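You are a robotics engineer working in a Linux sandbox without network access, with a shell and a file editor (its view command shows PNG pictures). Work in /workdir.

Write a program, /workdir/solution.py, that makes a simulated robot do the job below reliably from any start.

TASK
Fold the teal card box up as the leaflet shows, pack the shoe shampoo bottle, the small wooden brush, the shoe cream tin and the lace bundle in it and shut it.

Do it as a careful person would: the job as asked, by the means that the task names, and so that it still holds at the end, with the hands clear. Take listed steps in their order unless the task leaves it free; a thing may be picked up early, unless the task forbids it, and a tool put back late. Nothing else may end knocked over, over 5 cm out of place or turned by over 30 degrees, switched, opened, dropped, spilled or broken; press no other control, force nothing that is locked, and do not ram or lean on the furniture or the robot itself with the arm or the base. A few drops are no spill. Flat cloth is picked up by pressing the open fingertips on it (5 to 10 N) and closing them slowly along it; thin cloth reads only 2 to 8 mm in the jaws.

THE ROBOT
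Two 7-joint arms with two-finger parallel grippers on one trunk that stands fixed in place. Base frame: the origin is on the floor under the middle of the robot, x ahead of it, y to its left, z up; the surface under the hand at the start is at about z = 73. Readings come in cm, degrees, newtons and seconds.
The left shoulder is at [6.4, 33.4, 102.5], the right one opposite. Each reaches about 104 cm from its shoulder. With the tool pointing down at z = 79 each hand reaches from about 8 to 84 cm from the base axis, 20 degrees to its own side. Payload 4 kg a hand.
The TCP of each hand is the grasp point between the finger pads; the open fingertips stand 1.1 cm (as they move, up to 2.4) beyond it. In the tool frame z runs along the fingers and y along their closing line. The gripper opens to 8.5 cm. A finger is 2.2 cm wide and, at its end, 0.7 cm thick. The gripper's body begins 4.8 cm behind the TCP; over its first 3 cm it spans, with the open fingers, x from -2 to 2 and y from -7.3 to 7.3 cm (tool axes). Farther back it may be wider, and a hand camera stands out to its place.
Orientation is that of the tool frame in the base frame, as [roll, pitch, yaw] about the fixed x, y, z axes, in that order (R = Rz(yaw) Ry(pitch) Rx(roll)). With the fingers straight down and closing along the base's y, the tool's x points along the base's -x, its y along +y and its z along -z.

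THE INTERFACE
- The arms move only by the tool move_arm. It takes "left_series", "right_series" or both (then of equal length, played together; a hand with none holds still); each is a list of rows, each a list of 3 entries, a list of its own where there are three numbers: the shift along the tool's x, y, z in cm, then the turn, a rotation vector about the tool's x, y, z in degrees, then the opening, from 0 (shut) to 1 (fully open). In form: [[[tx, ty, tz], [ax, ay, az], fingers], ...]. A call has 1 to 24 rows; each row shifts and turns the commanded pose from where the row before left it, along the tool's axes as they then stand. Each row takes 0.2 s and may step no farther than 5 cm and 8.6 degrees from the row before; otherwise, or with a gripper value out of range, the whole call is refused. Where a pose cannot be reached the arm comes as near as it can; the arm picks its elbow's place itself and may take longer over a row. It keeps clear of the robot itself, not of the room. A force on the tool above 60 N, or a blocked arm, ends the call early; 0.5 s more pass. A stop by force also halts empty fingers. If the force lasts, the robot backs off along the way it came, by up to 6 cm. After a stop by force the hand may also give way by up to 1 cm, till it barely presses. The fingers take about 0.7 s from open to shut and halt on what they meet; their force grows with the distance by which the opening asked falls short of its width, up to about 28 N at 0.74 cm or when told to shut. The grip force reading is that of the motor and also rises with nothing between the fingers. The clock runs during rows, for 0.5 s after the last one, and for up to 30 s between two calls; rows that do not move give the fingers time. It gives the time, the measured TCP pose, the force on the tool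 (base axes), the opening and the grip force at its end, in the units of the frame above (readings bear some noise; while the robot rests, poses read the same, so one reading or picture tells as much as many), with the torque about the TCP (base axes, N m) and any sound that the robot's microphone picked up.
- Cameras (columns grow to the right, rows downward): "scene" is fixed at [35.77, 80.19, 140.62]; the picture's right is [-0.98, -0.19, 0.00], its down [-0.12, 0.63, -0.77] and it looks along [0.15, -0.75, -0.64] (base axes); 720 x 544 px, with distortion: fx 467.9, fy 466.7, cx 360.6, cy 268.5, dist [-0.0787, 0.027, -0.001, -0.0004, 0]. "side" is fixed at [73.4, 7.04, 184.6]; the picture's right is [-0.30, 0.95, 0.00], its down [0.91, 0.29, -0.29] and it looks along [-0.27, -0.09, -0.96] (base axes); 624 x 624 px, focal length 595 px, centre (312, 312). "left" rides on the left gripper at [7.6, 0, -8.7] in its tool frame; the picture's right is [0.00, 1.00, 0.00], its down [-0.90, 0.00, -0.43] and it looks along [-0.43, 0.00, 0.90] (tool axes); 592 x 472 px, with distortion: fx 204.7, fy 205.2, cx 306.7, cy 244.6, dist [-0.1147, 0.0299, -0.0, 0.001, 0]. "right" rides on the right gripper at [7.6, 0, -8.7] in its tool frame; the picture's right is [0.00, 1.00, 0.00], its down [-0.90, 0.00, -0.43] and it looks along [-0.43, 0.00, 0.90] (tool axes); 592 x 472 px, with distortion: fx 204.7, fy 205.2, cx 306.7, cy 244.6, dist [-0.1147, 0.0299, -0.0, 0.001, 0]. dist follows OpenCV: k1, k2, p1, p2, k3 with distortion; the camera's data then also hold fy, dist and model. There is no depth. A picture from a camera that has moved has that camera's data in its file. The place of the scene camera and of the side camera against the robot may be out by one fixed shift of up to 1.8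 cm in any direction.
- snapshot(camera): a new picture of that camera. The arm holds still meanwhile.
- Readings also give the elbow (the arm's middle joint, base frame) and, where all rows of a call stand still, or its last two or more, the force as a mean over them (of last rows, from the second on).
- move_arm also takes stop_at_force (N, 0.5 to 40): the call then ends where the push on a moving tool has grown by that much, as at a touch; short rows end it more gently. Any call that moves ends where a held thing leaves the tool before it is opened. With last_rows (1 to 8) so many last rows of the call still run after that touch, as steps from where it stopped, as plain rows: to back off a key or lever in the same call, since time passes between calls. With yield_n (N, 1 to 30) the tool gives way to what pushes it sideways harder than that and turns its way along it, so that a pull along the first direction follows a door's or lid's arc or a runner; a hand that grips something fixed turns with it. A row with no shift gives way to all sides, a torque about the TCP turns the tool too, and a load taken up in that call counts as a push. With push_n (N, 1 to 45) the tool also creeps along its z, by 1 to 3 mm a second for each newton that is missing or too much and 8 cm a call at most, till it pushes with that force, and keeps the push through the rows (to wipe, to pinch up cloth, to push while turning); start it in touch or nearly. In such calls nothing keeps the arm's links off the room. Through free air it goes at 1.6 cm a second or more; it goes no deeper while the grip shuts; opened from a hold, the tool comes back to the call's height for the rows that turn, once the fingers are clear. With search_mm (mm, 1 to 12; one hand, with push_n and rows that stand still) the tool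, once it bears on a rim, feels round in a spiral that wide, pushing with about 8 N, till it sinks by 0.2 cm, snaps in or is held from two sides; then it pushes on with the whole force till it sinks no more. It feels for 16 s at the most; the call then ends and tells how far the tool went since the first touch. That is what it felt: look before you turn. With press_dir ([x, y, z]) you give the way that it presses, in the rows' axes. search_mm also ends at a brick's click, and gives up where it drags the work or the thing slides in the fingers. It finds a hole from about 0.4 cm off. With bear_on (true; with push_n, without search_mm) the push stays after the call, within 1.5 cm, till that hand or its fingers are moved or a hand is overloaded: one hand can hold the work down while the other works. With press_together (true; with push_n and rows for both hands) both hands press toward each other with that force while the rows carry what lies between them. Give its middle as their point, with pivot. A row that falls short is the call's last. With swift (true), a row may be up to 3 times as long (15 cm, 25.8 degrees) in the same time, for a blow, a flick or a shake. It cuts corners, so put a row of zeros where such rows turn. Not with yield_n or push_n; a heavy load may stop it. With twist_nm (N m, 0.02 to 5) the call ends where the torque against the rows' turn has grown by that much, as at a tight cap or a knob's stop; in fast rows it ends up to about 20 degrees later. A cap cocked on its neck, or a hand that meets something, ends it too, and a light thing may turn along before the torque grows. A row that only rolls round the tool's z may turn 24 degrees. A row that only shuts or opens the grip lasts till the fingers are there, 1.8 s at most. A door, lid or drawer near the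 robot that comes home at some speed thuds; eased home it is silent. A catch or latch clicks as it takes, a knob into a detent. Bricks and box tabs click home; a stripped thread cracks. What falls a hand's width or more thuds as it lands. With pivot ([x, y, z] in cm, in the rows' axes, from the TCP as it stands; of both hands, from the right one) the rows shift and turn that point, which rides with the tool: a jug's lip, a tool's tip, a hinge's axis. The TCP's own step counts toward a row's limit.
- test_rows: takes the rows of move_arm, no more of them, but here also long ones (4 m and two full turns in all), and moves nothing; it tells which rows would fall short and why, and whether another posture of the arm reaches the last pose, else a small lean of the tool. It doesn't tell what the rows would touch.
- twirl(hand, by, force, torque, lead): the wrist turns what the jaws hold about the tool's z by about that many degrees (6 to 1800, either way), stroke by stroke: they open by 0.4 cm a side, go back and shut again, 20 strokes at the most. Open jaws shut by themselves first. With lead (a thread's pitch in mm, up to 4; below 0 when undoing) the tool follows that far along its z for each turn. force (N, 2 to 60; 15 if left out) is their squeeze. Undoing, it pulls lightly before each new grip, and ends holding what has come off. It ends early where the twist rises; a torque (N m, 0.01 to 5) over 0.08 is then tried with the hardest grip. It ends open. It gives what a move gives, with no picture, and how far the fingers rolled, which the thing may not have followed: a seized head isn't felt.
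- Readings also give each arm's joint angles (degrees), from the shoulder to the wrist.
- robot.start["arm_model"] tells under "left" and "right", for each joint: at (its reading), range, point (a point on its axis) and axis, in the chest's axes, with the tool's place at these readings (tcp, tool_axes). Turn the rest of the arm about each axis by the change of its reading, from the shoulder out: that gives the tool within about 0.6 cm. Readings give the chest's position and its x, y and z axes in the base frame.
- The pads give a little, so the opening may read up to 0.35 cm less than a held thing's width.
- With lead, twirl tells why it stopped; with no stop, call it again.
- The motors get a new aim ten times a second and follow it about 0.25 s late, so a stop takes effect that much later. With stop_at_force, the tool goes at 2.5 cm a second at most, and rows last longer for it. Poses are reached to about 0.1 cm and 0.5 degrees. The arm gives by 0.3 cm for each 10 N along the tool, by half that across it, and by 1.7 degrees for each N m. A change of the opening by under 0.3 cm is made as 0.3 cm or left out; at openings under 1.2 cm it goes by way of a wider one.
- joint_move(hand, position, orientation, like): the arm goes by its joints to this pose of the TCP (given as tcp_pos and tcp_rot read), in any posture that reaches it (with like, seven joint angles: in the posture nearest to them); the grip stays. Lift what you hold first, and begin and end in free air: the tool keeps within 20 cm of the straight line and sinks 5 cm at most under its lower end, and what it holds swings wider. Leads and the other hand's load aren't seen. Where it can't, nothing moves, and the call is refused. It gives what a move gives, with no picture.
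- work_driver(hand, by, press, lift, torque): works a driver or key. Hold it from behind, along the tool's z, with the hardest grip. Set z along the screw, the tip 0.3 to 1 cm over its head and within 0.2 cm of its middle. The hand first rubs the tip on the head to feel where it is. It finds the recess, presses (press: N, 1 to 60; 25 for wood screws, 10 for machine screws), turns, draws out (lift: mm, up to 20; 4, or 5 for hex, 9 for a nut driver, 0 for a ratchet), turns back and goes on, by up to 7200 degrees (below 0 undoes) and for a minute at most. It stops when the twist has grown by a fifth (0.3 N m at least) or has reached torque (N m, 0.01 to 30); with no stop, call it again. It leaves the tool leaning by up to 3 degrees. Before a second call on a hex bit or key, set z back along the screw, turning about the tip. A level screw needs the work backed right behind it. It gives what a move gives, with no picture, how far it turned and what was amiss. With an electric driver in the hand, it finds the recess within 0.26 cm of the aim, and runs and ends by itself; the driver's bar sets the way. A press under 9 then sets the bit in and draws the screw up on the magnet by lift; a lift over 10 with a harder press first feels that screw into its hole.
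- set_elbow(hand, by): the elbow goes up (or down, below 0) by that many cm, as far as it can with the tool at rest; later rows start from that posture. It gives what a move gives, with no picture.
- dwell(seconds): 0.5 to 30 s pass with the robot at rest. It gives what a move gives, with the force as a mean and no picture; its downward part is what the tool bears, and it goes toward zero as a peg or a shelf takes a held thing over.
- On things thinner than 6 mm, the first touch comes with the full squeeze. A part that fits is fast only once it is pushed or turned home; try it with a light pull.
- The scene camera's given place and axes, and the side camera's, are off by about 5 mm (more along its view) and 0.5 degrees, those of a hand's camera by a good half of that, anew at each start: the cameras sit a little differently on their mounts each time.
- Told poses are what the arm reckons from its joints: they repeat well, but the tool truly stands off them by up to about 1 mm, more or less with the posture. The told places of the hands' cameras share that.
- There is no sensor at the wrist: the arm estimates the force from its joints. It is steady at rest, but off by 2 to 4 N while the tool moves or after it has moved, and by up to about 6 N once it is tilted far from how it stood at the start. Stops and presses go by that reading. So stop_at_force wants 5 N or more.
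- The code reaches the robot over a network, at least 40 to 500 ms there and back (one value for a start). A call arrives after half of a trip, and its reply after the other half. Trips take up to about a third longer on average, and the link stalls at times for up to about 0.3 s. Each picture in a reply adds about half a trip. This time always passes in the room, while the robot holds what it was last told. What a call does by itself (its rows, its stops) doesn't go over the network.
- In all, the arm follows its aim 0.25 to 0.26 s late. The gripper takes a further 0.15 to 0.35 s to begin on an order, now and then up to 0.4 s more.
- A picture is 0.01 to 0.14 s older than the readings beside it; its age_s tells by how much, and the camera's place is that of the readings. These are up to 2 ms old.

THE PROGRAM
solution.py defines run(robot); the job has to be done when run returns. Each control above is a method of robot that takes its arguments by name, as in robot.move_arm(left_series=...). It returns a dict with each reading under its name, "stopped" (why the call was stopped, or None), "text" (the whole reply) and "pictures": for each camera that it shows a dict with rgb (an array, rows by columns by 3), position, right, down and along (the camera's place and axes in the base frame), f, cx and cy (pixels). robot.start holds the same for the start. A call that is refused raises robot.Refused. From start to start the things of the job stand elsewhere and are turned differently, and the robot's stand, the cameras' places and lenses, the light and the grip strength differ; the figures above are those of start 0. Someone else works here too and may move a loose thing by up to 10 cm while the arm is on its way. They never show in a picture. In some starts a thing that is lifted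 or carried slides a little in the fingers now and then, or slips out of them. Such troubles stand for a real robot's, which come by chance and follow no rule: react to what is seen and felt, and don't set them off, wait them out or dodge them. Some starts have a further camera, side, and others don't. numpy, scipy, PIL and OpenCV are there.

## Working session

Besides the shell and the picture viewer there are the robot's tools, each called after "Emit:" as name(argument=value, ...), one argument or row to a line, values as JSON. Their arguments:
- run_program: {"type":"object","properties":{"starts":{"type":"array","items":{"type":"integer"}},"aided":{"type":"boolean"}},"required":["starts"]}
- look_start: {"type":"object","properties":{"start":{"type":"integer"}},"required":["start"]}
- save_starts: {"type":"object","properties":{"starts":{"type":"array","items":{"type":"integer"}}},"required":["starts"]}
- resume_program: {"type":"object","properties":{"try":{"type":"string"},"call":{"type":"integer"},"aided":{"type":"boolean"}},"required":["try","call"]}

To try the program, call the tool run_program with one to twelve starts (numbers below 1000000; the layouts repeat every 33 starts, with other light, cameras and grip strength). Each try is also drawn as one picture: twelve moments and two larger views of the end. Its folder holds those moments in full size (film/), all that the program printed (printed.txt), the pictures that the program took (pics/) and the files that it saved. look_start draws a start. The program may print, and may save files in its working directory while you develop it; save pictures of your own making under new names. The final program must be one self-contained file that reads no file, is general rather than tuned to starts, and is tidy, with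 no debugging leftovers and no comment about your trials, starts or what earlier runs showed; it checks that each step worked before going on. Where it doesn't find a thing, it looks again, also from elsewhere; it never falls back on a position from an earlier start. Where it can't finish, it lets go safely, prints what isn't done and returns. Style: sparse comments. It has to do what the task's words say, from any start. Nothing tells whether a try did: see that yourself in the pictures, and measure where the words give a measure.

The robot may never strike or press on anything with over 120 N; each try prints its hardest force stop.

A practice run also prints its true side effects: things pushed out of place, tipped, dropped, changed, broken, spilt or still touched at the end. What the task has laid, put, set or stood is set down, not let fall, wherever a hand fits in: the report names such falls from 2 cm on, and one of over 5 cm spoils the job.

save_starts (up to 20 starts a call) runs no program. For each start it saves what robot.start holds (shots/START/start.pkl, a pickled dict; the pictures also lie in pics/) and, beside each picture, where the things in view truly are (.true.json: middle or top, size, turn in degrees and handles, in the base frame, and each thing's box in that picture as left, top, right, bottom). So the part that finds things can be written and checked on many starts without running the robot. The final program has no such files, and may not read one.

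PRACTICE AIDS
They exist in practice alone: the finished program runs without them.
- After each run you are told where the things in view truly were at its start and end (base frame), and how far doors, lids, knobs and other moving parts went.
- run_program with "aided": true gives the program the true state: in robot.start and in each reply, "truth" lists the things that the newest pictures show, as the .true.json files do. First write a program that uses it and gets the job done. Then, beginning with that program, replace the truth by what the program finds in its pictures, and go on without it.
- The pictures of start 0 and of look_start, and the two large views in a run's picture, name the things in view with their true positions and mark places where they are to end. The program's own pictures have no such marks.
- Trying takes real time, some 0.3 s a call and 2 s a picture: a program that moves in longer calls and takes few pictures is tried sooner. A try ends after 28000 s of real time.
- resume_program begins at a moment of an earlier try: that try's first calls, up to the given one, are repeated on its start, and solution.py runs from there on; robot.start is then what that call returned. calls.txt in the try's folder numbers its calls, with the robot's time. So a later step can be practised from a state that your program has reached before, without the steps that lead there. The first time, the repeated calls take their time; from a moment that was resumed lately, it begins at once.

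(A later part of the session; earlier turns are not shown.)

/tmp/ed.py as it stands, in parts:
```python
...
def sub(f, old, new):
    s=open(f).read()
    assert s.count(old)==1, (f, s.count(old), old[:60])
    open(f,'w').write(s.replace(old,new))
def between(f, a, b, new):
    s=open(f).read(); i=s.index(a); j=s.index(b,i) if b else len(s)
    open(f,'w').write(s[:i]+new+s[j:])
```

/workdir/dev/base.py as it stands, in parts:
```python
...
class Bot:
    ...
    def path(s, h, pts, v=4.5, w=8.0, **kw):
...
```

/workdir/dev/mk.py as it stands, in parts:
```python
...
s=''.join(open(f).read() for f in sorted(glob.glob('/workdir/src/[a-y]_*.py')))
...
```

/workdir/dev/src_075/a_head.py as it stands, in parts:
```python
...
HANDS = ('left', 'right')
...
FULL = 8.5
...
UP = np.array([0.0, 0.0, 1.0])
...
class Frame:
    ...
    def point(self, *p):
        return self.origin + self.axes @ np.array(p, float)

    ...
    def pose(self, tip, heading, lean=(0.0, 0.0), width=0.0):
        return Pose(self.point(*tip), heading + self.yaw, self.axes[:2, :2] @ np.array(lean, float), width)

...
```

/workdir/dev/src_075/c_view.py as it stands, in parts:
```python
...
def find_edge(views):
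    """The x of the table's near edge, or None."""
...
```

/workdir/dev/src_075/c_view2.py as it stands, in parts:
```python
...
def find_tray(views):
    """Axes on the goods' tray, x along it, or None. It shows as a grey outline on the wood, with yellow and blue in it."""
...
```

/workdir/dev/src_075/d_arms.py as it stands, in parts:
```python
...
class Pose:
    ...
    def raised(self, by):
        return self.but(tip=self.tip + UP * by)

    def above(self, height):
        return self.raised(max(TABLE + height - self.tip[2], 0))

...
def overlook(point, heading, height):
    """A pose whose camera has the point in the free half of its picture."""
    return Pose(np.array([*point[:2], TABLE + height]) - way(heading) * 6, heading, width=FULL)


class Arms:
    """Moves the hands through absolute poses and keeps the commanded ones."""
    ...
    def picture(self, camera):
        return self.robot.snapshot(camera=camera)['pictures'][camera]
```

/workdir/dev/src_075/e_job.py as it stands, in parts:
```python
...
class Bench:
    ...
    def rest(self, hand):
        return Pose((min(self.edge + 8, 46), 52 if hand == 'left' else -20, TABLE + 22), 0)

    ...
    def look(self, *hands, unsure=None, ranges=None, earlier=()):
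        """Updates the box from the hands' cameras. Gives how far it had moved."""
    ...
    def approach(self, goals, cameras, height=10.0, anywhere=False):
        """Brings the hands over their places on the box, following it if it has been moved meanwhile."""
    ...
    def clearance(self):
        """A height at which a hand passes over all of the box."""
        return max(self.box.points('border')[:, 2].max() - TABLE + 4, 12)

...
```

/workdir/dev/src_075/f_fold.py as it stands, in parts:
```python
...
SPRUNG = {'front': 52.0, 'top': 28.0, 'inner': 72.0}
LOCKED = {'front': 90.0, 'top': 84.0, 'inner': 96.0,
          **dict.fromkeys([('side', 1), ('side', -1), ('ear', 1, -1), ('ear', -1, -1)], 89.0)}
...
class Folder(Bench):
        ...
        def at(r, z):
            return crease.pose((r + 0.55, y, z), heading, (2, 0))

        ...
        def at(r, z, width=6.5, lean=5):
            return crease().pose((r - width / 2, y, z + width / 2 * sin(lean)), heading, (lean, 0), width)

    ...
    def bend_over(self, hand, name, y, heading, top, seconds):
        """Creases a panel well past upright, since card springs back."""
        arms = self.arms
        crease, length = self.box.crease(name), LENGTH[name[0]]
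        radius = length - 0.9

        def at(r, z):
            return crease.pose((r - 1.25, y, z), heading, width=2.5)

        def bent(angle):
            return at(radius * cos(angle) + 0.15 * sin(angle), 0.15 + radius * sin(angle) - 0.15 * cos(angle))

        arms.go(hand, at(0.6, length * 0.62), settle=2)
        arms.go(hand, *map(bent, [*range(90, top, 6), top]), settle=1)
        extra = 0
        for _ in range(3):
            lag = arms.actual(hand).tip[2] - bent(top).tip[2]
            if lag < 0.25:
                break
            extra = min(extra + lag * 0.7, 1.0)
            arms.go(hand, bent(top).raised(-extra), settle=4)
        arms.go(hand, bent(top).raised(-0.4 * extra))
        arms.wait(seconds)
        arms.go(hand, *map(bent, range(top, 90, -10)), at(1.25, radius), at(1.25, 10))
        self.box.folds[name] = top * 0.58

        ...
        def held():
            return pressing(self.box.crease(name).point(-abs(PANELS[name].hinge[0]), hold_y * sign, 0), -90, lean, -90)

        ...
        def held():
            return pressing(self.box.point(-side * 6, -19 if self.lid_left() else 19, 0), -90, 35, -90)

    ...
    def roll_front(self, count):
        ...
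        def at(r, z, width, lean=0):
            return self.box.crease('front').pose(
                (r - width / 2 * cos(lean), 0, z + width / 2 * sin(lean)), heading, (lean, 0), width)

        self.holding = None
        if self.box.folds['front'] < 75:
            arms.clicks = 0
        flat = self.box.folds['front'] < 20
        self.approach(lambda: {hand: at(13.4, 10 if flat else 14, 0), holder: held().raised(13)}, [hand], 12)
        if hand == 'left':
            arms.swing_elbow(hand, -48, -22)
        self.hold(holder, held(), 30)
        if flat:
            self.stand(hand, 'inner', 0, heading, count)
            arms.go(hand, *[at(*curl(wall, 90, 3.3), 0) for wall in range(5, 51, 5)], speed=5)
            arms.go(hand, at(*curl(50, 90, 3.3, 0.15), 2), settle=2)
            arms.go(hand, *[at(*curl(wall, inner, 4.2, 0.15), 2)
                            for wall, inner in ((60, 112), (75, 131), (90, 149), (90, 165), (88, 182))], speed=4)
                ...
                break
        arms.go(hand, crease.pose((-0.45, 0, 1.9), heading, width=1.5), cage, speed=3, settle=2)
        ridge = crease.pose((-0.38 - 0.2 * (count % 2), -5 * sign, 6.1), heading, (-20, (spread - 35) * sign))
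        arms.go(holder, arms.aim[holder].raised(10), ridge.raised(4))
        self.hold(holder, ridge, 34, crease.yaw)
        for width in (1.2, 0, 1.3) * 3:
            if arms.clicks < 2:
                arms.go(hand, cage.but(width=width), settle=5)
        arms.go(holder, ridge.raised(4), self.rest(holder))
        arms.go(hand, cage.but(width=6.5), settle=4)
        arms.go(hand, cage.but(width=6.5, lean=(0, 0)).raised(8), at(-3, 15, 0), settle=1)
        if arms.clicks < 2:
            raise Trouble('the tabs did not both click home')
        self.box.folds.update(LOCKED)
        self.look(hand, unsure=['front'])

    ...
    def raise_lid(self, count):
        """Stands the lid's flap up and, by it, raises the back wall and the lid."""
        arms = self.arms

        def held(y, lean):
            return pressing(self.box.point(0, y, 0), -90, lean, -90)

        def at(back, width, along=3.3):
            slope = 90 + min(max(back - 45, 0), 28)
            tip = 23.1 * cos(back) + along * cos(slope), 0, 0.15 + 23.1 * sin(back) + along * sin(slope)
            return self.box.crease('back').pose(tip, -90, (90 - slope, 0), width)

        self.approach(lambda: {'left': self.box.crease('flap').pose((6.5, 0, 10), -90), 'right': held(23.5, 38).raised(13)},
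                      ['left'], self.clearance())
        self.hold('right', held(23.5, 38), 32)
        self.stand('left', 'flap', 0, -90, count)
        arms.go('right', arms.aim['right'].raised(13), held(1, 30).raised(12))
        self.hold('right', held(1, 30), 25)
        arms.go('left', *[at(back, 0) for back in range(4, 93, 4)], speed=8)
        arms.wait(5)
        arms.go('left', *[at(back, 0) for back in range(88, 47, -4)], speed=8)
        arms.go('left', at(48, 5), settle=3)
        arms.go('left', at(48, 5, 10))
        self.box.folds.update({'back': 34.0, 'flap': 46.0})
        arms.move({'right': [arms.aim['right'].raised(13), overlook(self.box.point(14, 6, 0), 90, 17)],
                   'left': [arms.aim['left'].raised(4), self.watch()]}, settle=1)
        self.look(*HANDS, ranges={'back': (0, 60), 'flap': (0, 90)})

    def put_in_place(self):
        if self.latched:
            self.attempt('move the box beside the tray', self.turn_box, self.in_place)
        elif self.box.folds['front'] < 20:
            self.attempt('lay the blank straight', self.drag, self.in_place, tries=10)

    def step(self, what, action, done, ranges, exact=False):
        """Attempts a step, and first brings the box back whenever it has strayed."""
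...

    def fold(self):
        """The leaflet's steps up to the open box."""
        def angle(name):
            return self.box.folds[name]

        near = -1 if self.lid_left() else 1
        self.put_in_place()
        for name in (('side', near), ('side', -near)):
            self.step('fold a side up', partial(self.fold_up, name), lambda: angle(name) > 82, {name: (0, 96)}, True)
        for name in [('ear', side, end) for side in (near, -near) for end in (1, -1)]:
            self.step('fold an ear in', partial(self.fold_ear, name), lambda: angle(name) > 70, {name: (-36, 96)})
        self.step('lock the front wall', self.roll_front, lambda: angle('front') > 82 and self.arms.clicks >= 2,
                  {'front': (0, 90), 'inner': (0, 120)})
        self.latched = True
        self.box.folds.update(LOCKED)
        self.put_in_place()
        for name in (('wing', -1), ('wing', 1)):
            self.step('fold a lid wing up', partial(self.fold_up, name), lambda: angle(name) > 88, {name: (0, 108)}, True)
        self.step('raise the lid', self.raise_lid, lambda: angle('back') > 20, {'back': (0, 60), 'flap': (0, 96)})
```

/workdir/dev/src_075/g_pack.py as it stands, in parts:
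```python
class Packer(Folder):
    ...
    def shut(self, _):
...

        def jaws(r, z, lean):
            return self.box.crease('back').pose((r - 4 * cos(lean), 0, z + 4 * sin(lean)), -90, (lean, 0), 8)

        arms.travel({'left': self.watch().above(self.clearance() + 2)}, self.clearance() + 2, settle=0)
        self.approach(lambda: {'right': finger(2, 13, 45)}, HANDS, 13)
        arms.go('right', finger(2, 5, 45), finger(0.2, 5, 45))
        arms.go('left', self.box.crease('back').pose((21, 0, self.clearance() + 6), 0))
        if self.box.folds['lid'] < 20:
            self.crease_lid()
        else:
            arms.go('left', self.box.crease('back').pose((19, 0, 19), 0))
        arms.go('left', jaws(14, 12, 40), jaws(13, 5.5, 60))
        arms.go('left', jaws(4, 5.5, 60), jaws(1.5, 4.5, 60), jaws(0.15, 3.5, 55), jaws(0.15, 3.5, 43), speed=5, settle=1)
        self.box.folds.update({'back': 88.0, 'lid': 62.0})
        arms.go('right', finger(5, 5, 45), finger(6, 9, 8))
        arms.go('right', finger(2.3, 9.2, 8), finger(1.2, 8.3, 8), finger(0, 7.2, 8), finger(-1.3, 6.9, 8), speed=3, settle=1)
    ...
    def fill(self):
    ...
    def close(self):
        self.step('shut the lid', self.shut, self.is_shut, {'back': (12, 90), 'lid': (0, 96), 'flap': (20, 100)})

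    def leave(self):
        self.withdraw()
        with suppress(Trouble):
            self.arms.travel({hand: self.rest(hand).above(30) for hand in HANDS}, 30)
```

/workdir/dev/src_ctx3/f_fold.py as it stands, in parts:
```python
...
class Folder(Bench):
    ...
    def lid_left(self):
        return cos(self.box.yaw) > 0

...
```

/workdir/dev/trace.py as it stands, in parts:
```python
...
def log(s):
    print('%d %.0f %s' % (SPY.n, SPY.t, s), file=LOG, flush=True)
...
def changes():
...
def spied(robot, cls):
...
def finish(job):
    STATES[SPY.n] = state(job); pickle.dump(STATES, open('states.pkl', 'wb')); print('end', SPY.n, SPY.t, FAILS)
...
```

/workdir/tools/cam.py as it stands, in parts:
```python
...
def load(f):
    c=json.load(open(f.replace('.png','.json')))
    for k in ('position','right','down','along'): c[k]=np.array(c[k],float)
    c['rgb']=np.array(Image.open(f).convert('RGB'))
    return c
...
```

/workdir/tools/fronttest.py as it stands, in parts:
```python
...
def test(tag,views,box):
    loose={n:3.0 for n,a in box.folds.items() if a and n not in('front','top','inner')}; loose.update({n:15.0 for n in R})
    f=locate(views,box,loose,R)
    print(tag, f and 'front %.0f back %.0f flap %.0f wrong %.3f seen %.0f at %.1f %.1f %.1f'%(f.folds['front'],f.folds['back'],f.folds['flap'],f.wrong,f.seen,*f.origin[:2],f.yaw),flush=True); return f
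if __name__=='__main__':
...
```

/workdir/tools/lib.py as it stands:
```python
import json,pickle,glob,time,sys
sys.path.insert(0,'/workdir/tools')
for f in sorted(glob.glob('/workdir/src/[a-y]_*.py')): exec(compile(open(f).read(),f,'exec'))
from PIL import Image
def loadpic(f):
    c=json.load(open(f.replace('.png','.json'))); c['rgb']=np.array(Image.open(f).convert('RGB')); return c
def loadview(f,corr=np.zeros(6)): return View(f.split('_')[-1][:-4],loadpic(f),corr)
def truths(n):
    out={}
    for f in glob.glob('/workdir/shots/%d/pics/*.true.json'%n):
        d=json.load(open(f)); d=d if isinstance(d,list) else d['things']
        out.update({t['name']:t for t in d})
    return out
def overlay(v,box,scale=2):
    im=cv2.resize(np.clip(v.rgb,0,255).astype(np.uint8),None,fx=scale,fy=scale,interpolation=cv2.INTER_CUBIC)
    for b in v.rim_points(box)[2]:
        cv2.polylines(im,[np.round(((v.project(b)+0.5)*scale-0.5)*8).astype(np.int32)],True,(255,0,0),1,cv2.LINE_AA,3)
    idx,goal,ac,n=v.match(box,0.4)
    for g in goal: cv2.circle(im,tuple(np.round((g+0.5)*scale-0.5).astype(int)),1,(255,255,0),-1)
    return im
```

```bash
cd /workdir && python3 - <<'EOF'
import sys; sys.path.insert(0,'tools')
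from ed import *
f='src/f_fold.py'
sub(f,"""        arms.go(hand, at(0.6, length * 0.62), settle=2)
""","""        # The fingers open late: moving on at once would drag the card along.
        arms.go(hand, arms.aim[hand].but(width=2.5), settle=3)
        arms.go(hand, at(0.6, length * 0.62), speed=8)
""")
sub(f,"""        arms.go(holder, ridge.raised(4), self.rest(holder))
""","""        arms.go(holder, ridge.raised(4), ridge.above(self.clearance()), self.rest(holder).above(self.clearance()))
""")
sub(f,"""        self.look(*HANDS, ranges={'back': (0, 60), 'flap': (0, 90)})
""","""        self.look(*HANDS, ranges={'front': (54, 90), 'back': (0, 60), 'flap': (0, 90)})
""")
between(f,"    def fold(self):",None,'''    def lock_front(self):
        self.latched = False
        self.step('lock the front wall', self.roll_front, lambda: self.box.folds['front'] > 82 and self.arms.clicks >= 2,
                  {'front': (0, 90), 'inner': (0, 120)})
        self.latched = True
        self.box.folds.update(LOCKED)
        self.put_in_place()

    def fold(self):
        """The leaflet's steps up to the open box."""
        def angle(name):
            return self.box.folds[name]

        near = -1 if self.lid_left() else 1
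        self.put_in_place()
        for name in (('side', near), ('side', -near)):
            self.step('fold a side up', partial(self.fold_up, name), lambda: angle(name) > 82, {name: (0, 96)}, True)
        for name in [('ear', side, end) for side in (near, -near) for end in (1, -1)]:
            self.step('fold an ear in', partial(self.fold_ear, name), lambda: angle(name) > 70, {name: (-36, 96)})
        self.lock_front()
        for name in (('wing', -1), ('wing', 1)):
            self.step('fold a lid wing up', partial(self.fold_up, name), lambda: angle(name) > 88, {name: (0, 108)}, True)
        self.step('raise the lid', self.raise_lid, lambda: angle('back') > 20, {'back': (0, 60), 'flap': (0, 96)})
        # The rising back wall can lever the front wall's tabs out.
        if angle('front') < 70:
            self.box.folds.update(SPRUNG)
            self.lock_front()
        self.box.folds.update(LOCKED)


''')
EOF
cat > tools/mkstate.py <<'EOF'
from lib import *
from fronttest import calib
d='/workdir/runs/076_start251'
cor,box=pickle.load(open('/workdir/dev/s251.pkl','rb'))
P=[p for p in sorted(glob.glob(d+'/pics/*.png')) if '/000_' not in p][:4]
views=[loadview(p,cor[p.split('_')[-1][:-4]]) for p in P]
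tray=find_tray(views[1::2]); edge=find_edge(views); print(tray.origin,tray.yaw,edge,box)
b=Box(*box)
st=dict(corrections=cor,edge=edge,latched=True,holding=None,bent={('side',1),('side',-1),('wing',1),('wing',-1)},handled=set(),goods={},box=box,tray=(*tray.origin[:2],tray.yaw),
  aim={'left':vars(Box(54.1,3.85,1).pose((-7,30,27),0,width=FULL)),'right':vars(overlook(Box(54.1,3.85,1).point(14,6,0),90,17))})
pickle.dump({335:st},open(d+'/states.pkl','wb'))
EOF
cd tools && python3 mkstate.py && cd .. && cat > dev/m5.py <<'EOF'


def run(robot):
    job = spied(robot, Packer)
    try:
        job.arms.aim = Arms(robot).aim
        job.box.folds.update(LOCKED)
        job.look(*HANDS, ranges={'front': (54, 90), 'back': (0, 60), 'flap': (0, 90)})
        if job.box.folds['front'] < 70:
            job.box.folds.update(SPRUNG)
            job.lock_front()
        job.box.folds.update(LOCKED)
        job.fill()
        job.close()
    except (Trouble, Enough) as e:
        print('GAVE UP', e)
    finish(job)
    job.leave(); job.arms.picture('scene'); log('END' + changes())
EOF
python3 - <<'EOF'
import pickle
d='/workdir/runs/076_start251/states.pkl'; s=pickle.load(open(d,'rb')); s[333]=s[335]; pickle.dump(s,open(d,'wb'))
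EOF
python3 dev/mk.py dev/m5.py 076_start251 333
```

```text
[ 74.6 -27.6  73. ] 0.0 44.300000000000374 (np.float64(53.63126841417672), np.float64(3.625931940881957), 0.8209814069825508, {'floor': 0.0, 'front': np.float64(43.42359998068843), 'top': 84.0, 'inner': 96.0, 'back': np.float64(47.65242071096564), 'lid': 0.0, 'flap': np.float64(39.94462175218245), ('side', 1): np.float64(81.8556090940437), ('wing', 1): np.float64(93.60833055711203), ('ear', 1, 1): np.float64(74.49075987348154), ('ear', 1, -1): np.float64(88.65470381641795), ('side', -1): np.float64(92.34033489997519), ('wing', -1): np.float64(93.16440344652031), ('ear', -1, 1): np.float64(79.47252116690409), ('ear', -1, -1): np.float64(89.02260988974912)})
built
```

Emit:
resume_program(
  try="076_start251",
  call=333,
  aided=true,
)

```text
start 251: the program ran to its end; ended at 726 s after 30 calls; force stops 0; side effects: none; picture: runs/084_start251/film.png
truly, at the start (base frame, cm): teal card box middle [61.3, 22.4, 73.1], turned 151.0 degrees; shoe shampoo bottle middle [84.5, -27.6, 74.4], turned -89.0 degrees; teal card box inside top [61.2, 22.3, 73.3], turned 151.0 degrees; small wooden brush middle [77.9, -27.6, 74.5], turned -94.0 degrees; shoe cream tin middle [70.9, -27.4, 74.4], turned -91.0 degrees; lace bundle middle [64.0, -27.3, 74.3], turned -87.0 degrees; teal card box back wall middle [55.4, 11.9, 73.1], turned to -0.0 degrees (shut 90.0, open 0.0); teal card box right back ear middle [44.2, 18.5, 73.1], turned to 0.0 degrees (shut 90.0, open 0.0); teal card box right side middle [49.9, 28.8, 73.1], turned to 0.0 degrees (shut 90.0, open 0.0); teal card box lid middle [49.8, 1.8, 73.1], turned to -0.0 degrees (shut 90.0, open 0.0); teal card box right lid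 wing middle [39.2, 7.3, 73.1], turned to 0.0 degrees (shut 90.0, open 0.0); teal card box lid flap middle [44.4, -7.9, 73.1], turned to 0.0 degrees (shut 90.0, open 0.0); teal card box left back ear middle [67.0, 5.8, 73.1], turned to 0.0 degrees (shut 90.0, open 0.0); teal card box left side middle [72.7, 16.1, 73.1], turned to -0.0 degrees (shut 90.0, open 0.0); teal card box left lid wing middle [60.1, -4.4, 73.1], turned to 0.0 degrees (shut 90.0, open 0.0); teal card box front wall middle [67.2, 33.0, 73.1], turned to -0.0 degrees (shut 90.0, open 0.0)
truly, at the end (base frame, cm): teal card box middle [58.4, -21.9, 74.4], turned 1.0 degrees; shoe shampoo bottle middle [84.5, -28.9, 74.4], turned -77.0 degrees; teal card box inside top [58.4, -21.7, 74.5], turned 1.0 degrees; small wooden brush middle [78.0, -30.1, 74.5], turned -83.0 degrees; shoe cream tin middle [71.1, -31.1, 74.4], turned -81.0 degrees; lace bundle middle [65.5, -34.3, 74.3], turned -88.0 degrees; teal card box left side middle [48.1, -21.7, 77.3], turned to 86.6 degrees (shut 90.0, open 0.0); teal card box left lid wing middle [48.6, -2.4, 82.9], turned to 94.9 degrees (shut 90.0, open 0.0); teal card box inner wall middle [58.6, -31.0, 81.6], turned to 70.2 degrees (shut 90.0, open 0.0); teal card box left front ear middle [51.2, -30.5, 78.6], turned to 87.7 degrees (shut 90.0, open 0.0); teal card box left back ear middle [50.9, -12.7, 76.2], turned to 86.3 degrees (shut 90.0, open 0.0); teal card box wall top middle [58.6, -33.9, 80.9], turned to 42.4 degrees (shut 90.0, open 0.0); teal card box front wall middle [58.6, -32.5, 78.1], turned to 51.0 degrees (shut 90.0, open 0.0); teal card box lid flap middle [57.9, 6.1, 89.2], turned to 30.9 degrees (shut 90.0, open 0.0); teal card box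 lid middle [58.1, -1.0, 81.0], turned to 22.2 degrees (shut 90.0, open 0.0); teal card box right front ear middle [66.0, -30.2, 78.6], turned to 86.9 degrees (shut 90.0, open 0.0)
truly, parts that move: teal card box back wall turns from 90 (shut) to 0 (open) degrees: -0 at the start, -0 to 81.7 on the way, 27.9 at the end; teal card box right back ear turns from 90 (shut) to 0 (open) degrees: 0 at the start, 0 to 88.6 on the way, 87.8 at the end; teal card box right side turns from 90 (shut) to 0 (open) degrees: 0 at the start, 0 to 88.7 on the way, 86.4 at the end; teal card box lid turns from 90 (shut) to 0 (open) degrees: -0 at the start, -0 to 43.3 on the way, 22.2 at the end; teal card box right lid wing turns from 90 (shut) to 0 (open) degrees: 0 at the start, 0 to 95.2 on the way, 95.2 at the end; teal card box lid flap turns from 90 (shut) to 0 (open) degrees: 0 at the start, 0 to 89.5 on the way, 30.9 at the end; teal card box left back ear turns from 90 (shut) to 0 (open) degrees: 0 at the start, 0 to 88.6 on the way, 86.3 at the end; teal card box left side turns from 90 (shut) to 0 (open) degrees: -0 at the start, -0 to 88.9 on the way, 86.6 at the end
lock the front wall: lost sight of the box
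GAVE UP lost sight of the box
end 361 718.0 []
```

```bash
cd /workdir && cut -c1-200 runs/084_start251/trace.txt
```

```text
335 666 LOOK run:1691 l seen 135 sh 0.44 wr 0.026 db 0.05 err -0.59 -0.36 -0.4 RS-5 rbe-15 FW-12 WT+42 IW+26 LID-26 lw-5 FL+3 cpu2.1
335 666 == lock the front wall 0 j3 [-38, -26]
336 673 roll_front:1210 l(0.0 3.0 13.29|-1 1 -3|w0.3) r(-0.0 -22.6 14.08|-1 1 -1|w0.0) LS=87 lfe=88 lbe=86 FW=51 WT=42 IW=70 LID=22 lw=95 rw=95 FL=16 [58.5 -21.5 75.0 y1 t11]
337 673 LOOK FAILED roll_front:1210 
338 676 withdraw:884 l(-0.0 3.0 13.63|-1 0 -2|w6.0) BW=28 FL=31 [58.4 -21.9 74.4 y1 t8]
339 677 withdraw:884 l(-0.1 6.4 19.53|0 -2 -2|w6.0)
340 678 withdraw:884 l(-0.0 6.4 19.53|0 -2 -3|w6.0)
341 680 withdraw:884 r(-0.0 -22.6 14.21|-1 1 -0|w0.0)
342 681 withdraw:884 r(-0.0 -22.6 21.17|-2 1 -2|w0.0)
343 682 withdraw:884 r(0.0 -22.6 21.13|-2 1 -2|w0.0)
344 684 inspect:894 r(-7.9 -23.7 22.12|-1 3 -1|w0.0)
345 689 inspect:899 l(6.9 -15.2 33.42|-0 -0 -2|w8.4)
346 689   plan ['l'] gap -0.9
346 689   plan ['l'] gap -0.9
346 689   plan ['l'] gap -0.9
346 689   plan ['r', 'l'] gap 2.8
347 692 inspect:899 r(-8.0 -45.7 30.62|-1 3 -0|w0.0) rbe=88
348 694 inspect:899 l(-6.1 -15.1 33.47|1 -0 -1|w8.4)
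350 698 inspect:899 l(-6.1 -18.2 33.49|-1 2 -1|w8.4)
352 701 inspect:899 l(-6.0 -0.1 33.46|-1 -3 0|w8.4)
353 701 LOOK FAILED inspect:902 
354 709 inspect:899 l(6.9 -15.3 42.55|0 1 -0|w8.4) rfe=87
356 711 inspect:899 l(-6.1 -15.2 42.50|-1 1 -1|w8.4)
358 715 inspect:899 l(-6.0 -18.2 42.47|-0 1 0|w8.4)
360 718 inspect:899 l(-6.0 -0.2 42.45|-1 0 -1|w8.4)
361 718 LOOK FAILED inspect:902 
362 726 leave:1558 l(-7.3 48.4 30.01|0 0 -1|w0.0) r(-7.8 -23.6 30.09|-1 2 -1|w0.0)
363 726 END
```

View /workdir/runs/084_start251/film.png

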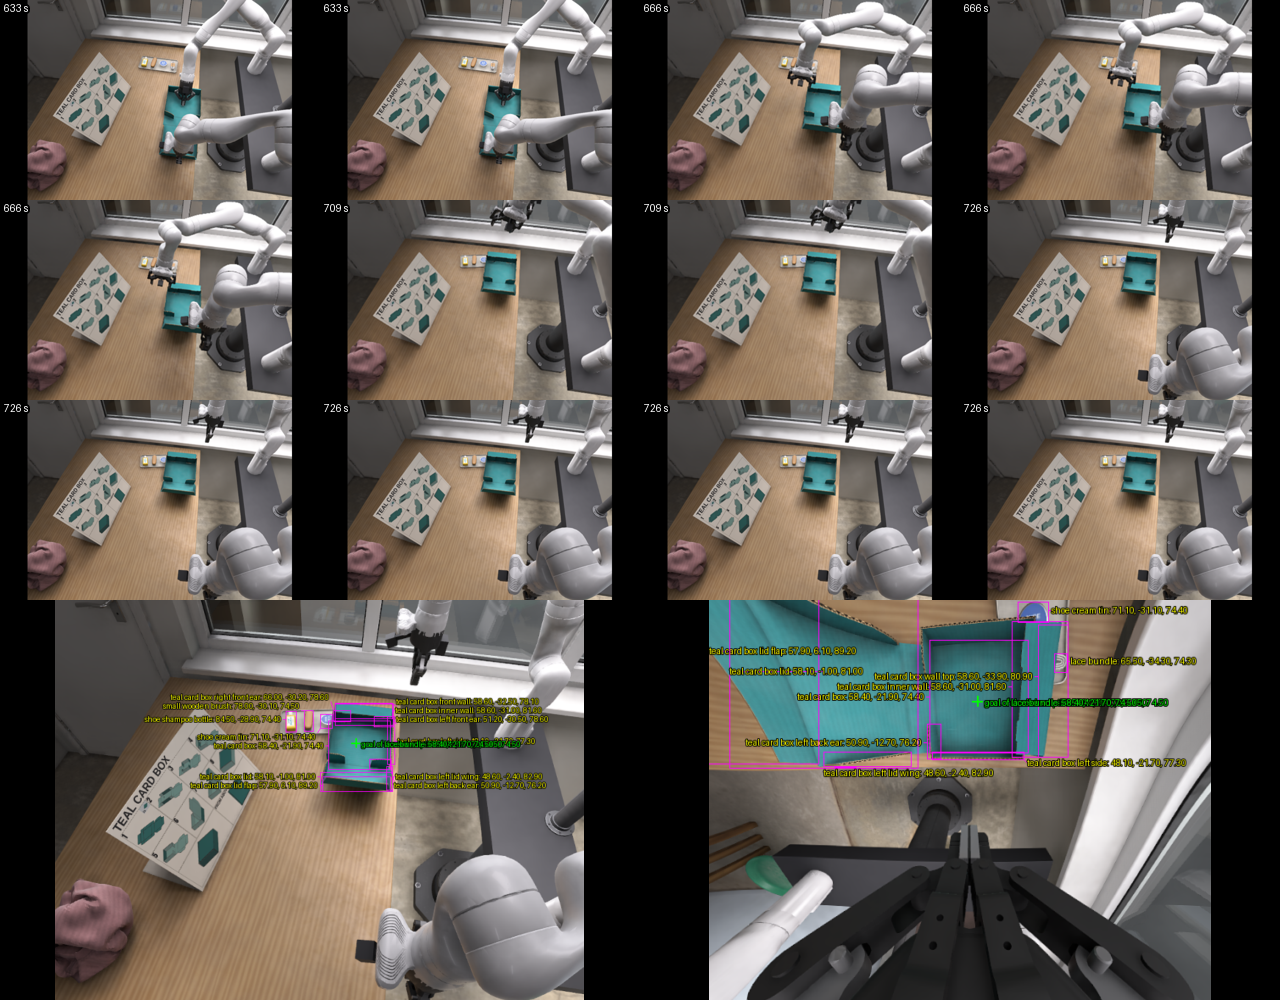

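```bash
cd /workdir/tools && sed -i "s/^R=.*/R={'front': (54, 90), 'back': (0, 60), 'lid': (0, 36), 'flap': (0, 90)}/; s/'front %.0f back %.0f flap/'lid %.0f front %.0f back %.0f flap/; s/%(f.folds\['front'\]/%(f.folds['lid'],f.folds['front']/" fronttest.py && python3 fronttest.py
```

```text
251 lid 31 front 41 back 24 flap 35 wrong 0.011 seen 158 at 54.1 3.9 1.0
047_start35 lid 1 front 89 back 32 flap 44 wrong 0.001 seen 168 at 55.7 5.1 -1.7
047_start46 lid 3 front 90 back 31 flap 45 wrong 0.001 seen 177 at 53.8 4.9 0.1
047_start53 lid 2 front 90 back 31 flap 45 wrong 0.001 seen 176 at 55.2 5.1 -2.6
050_start38 lid 4 front 91 back 29 flap 45 wrong 0.004 seen 188 at 48.0 3.3 -0.5
050_start39 lid 1 front 89 back 32 flap 45 wrong 0.001 seen 225 at 49.6 3.3 -1.5
050_start41 lid 0 front 89 back 33 flap 44 wrong 0.001 seen 194 at 55.0 3.8 1.5
050_start60 lid 1 front 88 back 33 flap 45 wrong 0.001 seen 234 at 53.6 2.8 -0.2
051_start66 lid 4 front 91 back 30 flap 44 wrong 0.001 seen 225 at 48.7 3.4 -0.2
051_start70 lid 0 front 88 back 34 flap 45 wrong 0.005 seen 202 at 54.2 5.3 2.1
051_start76 lid 0 front 89 back 33 flap 45 wrong 0.001 seen 226 at 48.9 3.8 -2.9
051_start78 lid 1 front 87 back 33 flap 43 wrong 0.001 seen 181 at 50.7 4.0 0.3
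051_start94 lid 4 front 91 back 30 flap 44 wrong 0.003 seen 204 at 47.5 3.4 -1.7
52_start153 lid 3 front 89 back 31 flap 44 wrong 0.001 seen 214 at 53.9 3.6 -0.8
052_start73 lid 3 front 91 back 31 flap 41 wrong 0.001 seen 210 at 50.5 3.6 0.2
052_start75 lid 4 front 90 back 30 flap 44 wrong 0.001 seen 213 at 50.7 3.2 0.6
052_start77 lid 2 front 91 back 31 flap 46 wrong 0.001 seen 218 at 54.1 3.6 0.8
052_start80 lid 0 front 89 back 33 flap 46 wrong 0.002 seen 225 at 55.4 3.7 2.3
052_start82 lid 0 front 90 back 32 flap 45 wrong 0.001 seen 193 at 49.7 3.6 -0.1
```

```bash
cd /workdir && python3 - <<'EOF'
import sys; sys.path.insert(0,'tools')
from ed import *
f='src/f_fold.py'
sub(f,"ranges={'front': (54, 90), 'back': (0, 60), 'flap': (0, 90)})","ranges={'front': (54, 90), 'back': (0, 60), 'lid': (0, 36), 'flap': (0, 90)})")
sub(f,"""        self.approach(lambda: {hand: at(13.4, 10 if flat else 14, 0), holder: held().raised(13)}, [hand], 12)
""","""        self.approach(lambda: {hand: at(13.4, 10 if flat else 14, 0), holder: held().raised(13)}, [hand], self.clearance())
""")
sub(f,"lambda: angle('back') > 20,","lambda: angle('back') > 15,")
sub('src/g_pack.py',"if self.box.folds['lid'] < 20:","if self.box.folds['lid'] < 20 or self.box.folds['back'] < 35:")
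sub('dev/m5.py',"'back': (0, 60), 'flap'","'back': (0, 60), 'lid': (0, 36), 'flap'")
EOF
grep -h -E "LOOK (shut|check_lid|inspect)" runs/05*/trace.txt | head -0; grep -h "crease_lid" runs/051*/trace.txt | grep -E "BW|LID" | cut -c1-140 | head -12
python3 dev/mk.py dev/m5.py 076_start251 333
```

```text
352 744 crease_lid:1392 l(-0.0 1.2 11.36|-0 0 1|w0.0) BW=90 LID=60 FL=48
354 753 crease_lid:1395 l(-0.0 22.3 18.98|-1 -1 -1|w0.0) LID=31
349 755 crease_lid:1392 l(-0.1 1.2 11.46|-2 0 2|w0.0) BW=90 LID=59 FL=48
351 764 crease_lid:1395 l(-0.1 22.3 19.03|-1 -2 -1|w0.0) LID=30
360 700 crease_lid:1392 l(0.0 1.2 11.37|0 1 1|w0.0) BW=90 LID=60 FL=48
362 709 crease_lid:1395 l(-0.0 22.3 18.99|-0 -1 -0|w0.0) LID=30
374 676 crease_lid:1392 l(-0.0 1.1 11.45|-1 0 2|w0.0) BW=90 LID=59
376 684 crease_lid:1395 l(0.0 22.3 19.06|1 1 -1|w0.0) WT=80 LID=30
358 700 crease_lid:1392 l(-0.1 1.2 11.31|2 -2 2|w0.0) BW=90 LID=60 FL=48
360 709 crease_lid:1395 l(-0.0 22.3 18.98|1 -1 -0|w0.0) LID=30
built
```

Emit:
resume_program(
  try="076_start251",
  call=333,
  aided=true,
)

```text
start 251: the program ran to its end; ended at 1107 s after 230 calls; force stops 5, the hardest at 80 N; side effects: none; picture: runs/085_start251/film.png
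truly, at the start (base frame, cm): teal card box middle [61.3, 22.4, 73.1], turned 151.0 degrees; shoe shampoo bottle middle [84.5, -27.6, 74.4], turned -89.0 degrees; teal card box inside top [61.2, 22.3, 73.3], turned 151.0 degrees; small wooden brush middle [77.9, -27.6, 74.5], turned -94.0 degrees; shoe cream tin middle [70.9, -27.4, 74.4], turned -91.0 degrees; lace bundle middle [64.0, -27.3, 74.3], turned -87.0 degrees; teal card box back wall middle [55.4, 11.9, 73.1], turned to -0.0 degrees (shut 90.0, open 0.0); teal card box right back ear middle [44.2, 18.5, 73.1], turned to 0.0 degrees (shut 90.0, open 0.0); teal card box right side middle [49.9, 28.8, 73.1], turned to 0.0 degrees (shut 90.0, open 0.0); teal card box lid middle [49.8, 1.8, 73.1], turned to -0.0 degrees (shut 90.0, open 0.0); teal card box right lid wing middle [39.2, 7.3, 73.1], turned to 0.0 degrees (shut 90.0, open 0.0); teal card box lid flap middle [44.4, -7.9, 73.1], turned to 0.0 degrees (shut 90.0, open 0.0); teal card box left back ear middle [67.0, 5.8, 73.1], turned to 0.0 degrees (shut 90.0, open 0.0); teal card box left side middle [72.7, 16.1, 73.1], turned to -0.0 degrees (shut 90.0, open 0.0); teal card box left lid wing middle [60.1, -4.4, 73.1], turned to 0.0 degrees (shut 90.0, open 0.0); teal card box front wall middle [67.2, 33.0, 73.1], turned to -0.0 degrees (shut 90.0, open 0.0)
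truly, at the end (base frame, cm): teal card box middle [55.2, 3.7, 73.1], turned -3.0 degrees; shoe shampoo bottle middle [49.0, 1.8, 74.3], turned -92.0 degrees; teal card box inside top [55.2, 3.9, 73.3], turned -3.0 degrees; small wooden brush middle [60.6, 1.2, 74.4], turned -94.0 degrees; shoe cream tin middle [55.3, 8.6, 74.3], turned -10.0 degrees; lace bundle middle [55.2, 0.5, 74.2], turned -93.0 degrees; teal card box lid flap middle [56.4, 25.6, 93.7], turned to 44.1 degrees (shut 90.0, open 0.0); teal card box wall top middle [54.7, -5.1, 79.0], turned to 83.3 degrees (shut 90.0, open 0.0); teal card box front wall middle [54.7, -5.5, 76.1], turned to 89.6 degrees (shut 90.0, open 0.0); teal card box inner wall middle [54.7, -4.8, 76.2], turned to 96.0 degrees (shut 90.0, open 0.0); teal card box left lid wing middle [46.6, 20.7, 85.3], turned to 94.0 degrees (shut 90.0, open 0.0); teal card box left side middle [45.1, 4.3, 76.1], turned to 91.3 degrees (shut 90.0, open 0.0); teal card box lid middle [56.2, 22.0, 83.9], turned to 27.4 degrees (shut 90.0, open 0.0); teal card box right side middle [65.2, 3.1, 76.1], turned to 91.3 degrees (shut 90.0, open 0.0); teal card box right lid wing middle [65.6, 19.6, 85.3], turned to 94.2 degrees (shut 90.0, open 0.0); cream goods tray middle [75.3, -27.5, 73.6], turned -91.0 degrees
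truly, parts that move: teal card box back wall turns from 90 (shut) to 0 (open) degrees: -0 at the start, -0 to 60.8 on the way, 33.1 at the end; teal card box right back ear turns from 90 (shut) to 0 (open) degrees: 0 at the start, 0 to 88.7 on the way, 88.6 at the end; teal card box right side turns from 90 (shut) to 0 (open) degrees: 0 at the start, 0 to 91.3 on the way, 91.3 at the end; teal card box lid turns from 90 (shut) to 0 (open) degrees: -0 at the start, -0 to 54.6 on the way, 27.4 at the end; teal card box right lid wing turns from 90 (shut) to 0 (open) degrees: 0 at the start, 0 to 95.8 on the way, 94.2 at the end; teal card box lid flap turns from 90 (shut) to 0 (open) degrees: 0 at the start, 0 to 46.7 on the way, 44.1 at the end; teal card box left back ear turns from 90 (shut) to 0 (open) degrees: 0 at the start, 0 to 88.7 on the way, 87.6 at the end; teal card box left side turns from 90 (shut) to 0 (open) degrees: -0 at the start, -0 to 91.3 on the way, 91.3 at the end
shut the lid: stopped in row 16 (left hand): the force on the tool passed its limit at 72 N (the readings are from after the stop); the commanded pose is now the measured one
shut the lid: stopped in row 16 (left hand): the force on the tool passed its limit at 76 N (the readings are from after the stop); the commanded pose is now the measured one
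shut the lid: stopped in row 16 (left hand): the force on the tool passed its limit at 75 N (the readings are from after the stop); the commanded pose is now the measured one
shut the lid: stopped in row 16 (left hand): the force on the tool passed its limit at 74 N (the readings are from after the stop); the commanded pose is now the measured one
shut the lid: stopped in row 16 (left hand): the force on the tool passed its limit at 80 N (the readings are from after the stop); the commanded pose is now the measured one
GAVE UP shut the lid
end 558 1098.9 ['shut the lid', 'shut the lid', 'shut the lid', 'shut the lid', 'shut the lid']
```

```bash
cd /workdir && grep -v -E "pick|set_down|SPOT|seek|count_packed|pack:" runs/085_start251/trace.txt | cut -c1-170 | head -90
```

```text
335 666 LOOK run:1691 l seen 158 sh 0.48 wr 0.013 db 0.05 err -0.05 -0.29 0.0 rbe-14 FW-21 WT+42 IW+26 LID+6 FL-3 cpu1.1
335 666 == lock the front wall 0 j3 [-38, -26]
336 673 roll_front:1210 l(-0.0 2.9 13.31|-1 -1 -2|w0.0) r(-0.0 -22.6 14.10|-2 2 0|w0.0) LS=87 RS=86 lbe=87 rbe=88 WT=42 IW=70 BW=28 LID=26 lw=95 rw=95 [54.2 4.1 73.1 y1 t
337 673 LOOK roll_front:1210 r seen 73 sh 0.95 wr 0.000 db 0.10 err -0.08 -0.17 -0.3 lbe-3 rbe-14 WT-10 IW+6 BW-5 LID+5 cpu0.1
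338 675 hold:926 l(-0.1 2.9 1.95|-0 -1 -0|w0.0) lfe=88 rfe=87 FW=52
339 676 hold:929 l(-0.0 2.9 0.45|-4 3 16|w0.0)
340 678 hold:929 l(-0.0 2.9 0.46|-8 6 34|w0.0)
341 680 roll_front:1222 r(-0.1 -18.7 6.96|-0 0 -1|w5.5)
343 688 roll_front:1223 r(-0.1 -7.3 4.12|-1 -0 -1|w4.0) rfe=89 FW=89 WT=49 IW=78
344 689 roll_front:1227 r(-0.1 -7.5 2.59|-0 0 1|w3.4) lfe=90 WT=56 IW=91
345 690 roll_front:1227 r(-0.1 -8.1 2.05|0 1 3|w2.2) WT=57 IW=105
346 692 roll_front:1227 r(-0.1 -8.5 1.81|-1 5 -1|w1.4) WT=61 IW=113
347 694 roll_front:1234 r(1.8 -8.6 2.03|-3 3 1|w1.6)
348 696 roll_front:1236 l(-5.0 -8.8 10.11|-1 2 -3|w0.0) RS=88 IW=109 [54.3 3.8 73.1 y0 t0]
349 697 hold:926 l(-5.1 -8.8 7.67|1 -0 -2|w0.0)
350 699 hold:929 l(-5.0 -9.0 6.67|-7 6 25|w0.0) LS=88 WT=74 IW=98
351 700 hold:929 l(-5.0 -8.9 6.66|-0 7 27|w0.0)
352 701 hold:929 l(-5.0 -8.9 6.66|-0 6 31|w0.0)
353 703 roll_front:1240 r(1.9 -8.7 1.98|-1 1 0|w1.6)
354 706 roll_front:1240 r(1.9 -8.9 1.97|-3 -4 -0|w0.9) WT=71 IW=109
355 708   ! heard: click, click
355 708 roll_front:1240 r(1.8 -8.9 1.99|-1 1 -1|w1.3) WT=86 IW=94
356 714 roll_front:1241 l(-7.4 48.1 25.82|1 -0 -3|w0.0)
357 715 roll_front:1242 r(1.9 -8.6 1.98|-1 2 -2|w6.5)
358 717 roll_front:1243 r(-0.0 -6.0 15.07|0 0 -1|w0.0)
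359 717 LOOK roll_front:1247 r seen 72 sh 0.73 wr 0.004 db 0.07 err -0.39 -0.14 -0.2 LS+3 lbe-3 rbe-13 IW+3 BW-5 cpu0.1
360 720   jm left [-36.3, 21.0, -15.2, 87.9, 5.6, 71.8, 20.1]
360 720 == pack the shoe shampoo bottle 0 j3 [-15, 1]
375 747   ! stopped in row 1 (right hand): the force on the tool changed by as much as was asked; the commanded pose now lies on the row's line, as far along as the tool 
379 753 == pack the small wooden brush 0 j3 [-20, -17]
394 777 == pack the lace bundle 0 j3 [-20, -16]
409 800 == pack the shoe cream tin 0 j3 [-20, -16]
428 832 == shut the lid 0 j3 [-20, -19]
429 834 shut:1508 l(-7.0 30.0 27.54|-1 -2 0|w8.5)
431 842 shut:1509 r(-0.1 -12.0 12.19|-1 1 -2|w0.0)
433 842 LOOK shut:1509 l seen 191 sh 0.64 wr 0.021 db 0.04 err -0.08 -0.04 0.2 IW+3 LID+4 FL-4 cpu1.2
434 845 shut:1510 r(-0.1 -10.2 4.15|-2 -1 -1|w0.0)
435 848 shut:1511 l(-0.0 30.1 31.84|1 -1 -0|w0.0)
436 850 crease_lid:1494 l(0.0 33.7 7.00|-1 -1 -1|w0.0)
438 860   ! stopped in row 16 (left hand): the force on the tool passed its limit at 72 N (the readings are from after the stop); the commanded pose is now the measured o
438 860 crease_lid:1495 l(1.1 3.0 16.64|-0 0 -3|w0.0) RS=91 LID=54 [54.8 3.0 73.1 y-2 t0]
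439 861 withdraw:884 l(1.1 3.1 16.77|0 1 -3|w0.0) LS=91
440 863 withdraw:884 l(0.9 3.1 23.85|-0 -0 -3|w0.0) LID=48
441 864 withdraw:884 l(0.9 3.1 23.79|0 -1 -3|w0.0) FL=40
442 865 withdraw:884 r(0.2 -11.0 4.13|-2 1 -1|w0.0)
443 867 withdraw:884 r(0.1 -15.3 9.49|-0 -0 -2|w0.0)
444 868 withdraw:884 r(0.1 -15.3 16.09|-1 0 -1|w0.0)
445 873 inspect:894 r(-8.5 -23.7 22.01|-1 2 -1|w0.0) lbe=89 BW=61 FL=42
446 875 inspect:899 l(6.9 3.2 33.03|0 -3 -4|w8.5) LID=27
448 877 inspect:899 l(-6.2 3.4 32.99|0 -0 -1|w8.5)
450 881 inspect:899 l(-6.1 0.4 33.00|-1 -1 -4|w8.5)
452 884 inspect:899 l(-5.8 18.4 32.96|1 -3 -2|w8.5)
453 884 LOOK inspect:902 x seen 626 sh 0.80 wr 0.003 db 0.02 err -0.01 -0.20 0.4 cpu0.7
453 884 == shut the lid 1 j3 [-20, -8]
454 887 shut:1508 l(-7.0 30.1 29.33|-1 -1 -1|w8.5)
455 891 shut:1509 r(-0.0 -12.0 12.22|0 1 -1|w0.0)
457 891 LOOK shut:1509 l seen 166 sh 0.54 wr 0.021 db 0.04 err -0.05 0.08 0.4 LID+4 FL-4 cpu1.2
458 894 shut:1510 r(-0.1 -10.1 4.25|-0 -2 -1|w0.0)
459 897 shut:1511 l(-0.0 30.2 33.53|-0 -1 -3|w0.0)
460 899 crease_lid:1494 l(0.0 33.8 7.09|0 -2 -3|w0.0)
462 909   ! stopped in row 16 (left hand): the force on the tool passed its limit at 76 N (the readings are from after the stop); the commanded pose is now the measured o
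462 909 crease_lid:1495 l(1.1 3.3 16.81|-1 -1 -2|w0.0) LID=55 [55.4 2.0 73.1 y-5 t0]
463 910 withdraw:884 l(1.1 3.3 16.77|-1 -2 -3|w0.0)
464 912 withdraw:884 l(0.9 3.4 23.83|1 -1 -2|w0.0) LID=47
465 913 withdraw:884 l(0.9 3.4 23.78|1 -1 -2|w0.0)
466 914 withdraw:884 r(0.2 -11.0 4.26|-1 3 -3|w0.0)
467 916 withdraw:884 r(0.2 -15.2 9.53|-2 1 -2|w0.0)
468 917 withdraw:884 r(0.2 -15.2 16.02|-1 -1 -1|w0.0)
469 922 inspect:894 r(-8.2 -23.2 21.98|-1 1 -1|w0.0) FL=44
470 924 inspect:899 l(7.2 3.3 34.44|1 -1 -4|w8.5) LID=27
472 927 inspect:899 l(-5.8 3.1 34.37|1 -0 -3|w8.5)
474 931 inspect:899 l(-5.7 0.1 34.39|1 -0 -2|w8.5)
476 933 inspect:899 l(-6.1 18.1 34.42|-1 -1 -0|w8.5)
477 933 LOOK inspect:902 x seen 632 sh 0.82 wr 0.003 db 0.02 err 0.05 -0.18 0.4 LID+3 cpu0.7
477 933 == shut the lid 2 j3 [-15, -13]
478 936 shut:1508 l(-7.0 30.1 29.16|0 -2 -2|w8.5)
479 940 shut:1509 r(-0.0 -11.9 12.25|-1 -1 -2|w0.0)
481 940 LOOK shut:1509 l seen 163 sh 0.56 wr 0.016 db 0.04 err 0.02 0.12 0.3 LID+5 FL-5 cpu1.2
482 944 shut:1510 r(0.0 -10.1 4.17|-2 -1 -2|w0.0) [55.4 2.4 73.1 y-5 t0]
483 947 shut:1511 l(0.1 30.1 33.49|1 -2 -3|w0.0)
484 949 crease_lid:1494 l(0.1 33.8 7.03|1 -1 -2|w0.0)
486 958   ! stopped in row 16 (left hand): the force on the tool passed its limit at 75 N (the readings are from after the stop); the commanded pose is now the measured o
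486 958 crease_lid:1495 l(1.2 3.3 16.90|2 0 -2|w0.0) LID=54 [56.1 1.5 73.1 y-8 t0]
487 960 withdraw:884 l(1.2 3.4 16.80|1 -1 -3|w0.0)
488 961 withdraw:884 l(1.0 3.4 23.85|-0 -2 -2|w0.0) LID=47 FL=46
489 962 withdraw:884 l(1.0 3.4 23.84|-0 -2 -2|w0.0)
490 964 withdraw:884 r(0.3 -10.9 4.19|-0 -0 -1|w0.0)
491 965 withdraw:884 r(0.3 -15.1 9.50|1 -1 -1|w0.0)
492 967 withdraw:884 r(0.3 -15.1 15.99|1 2 -1|w0.0)
493 972 inspect:894 r(-7.6 -22.9 21.94|0 1 -1|w0.0)
```

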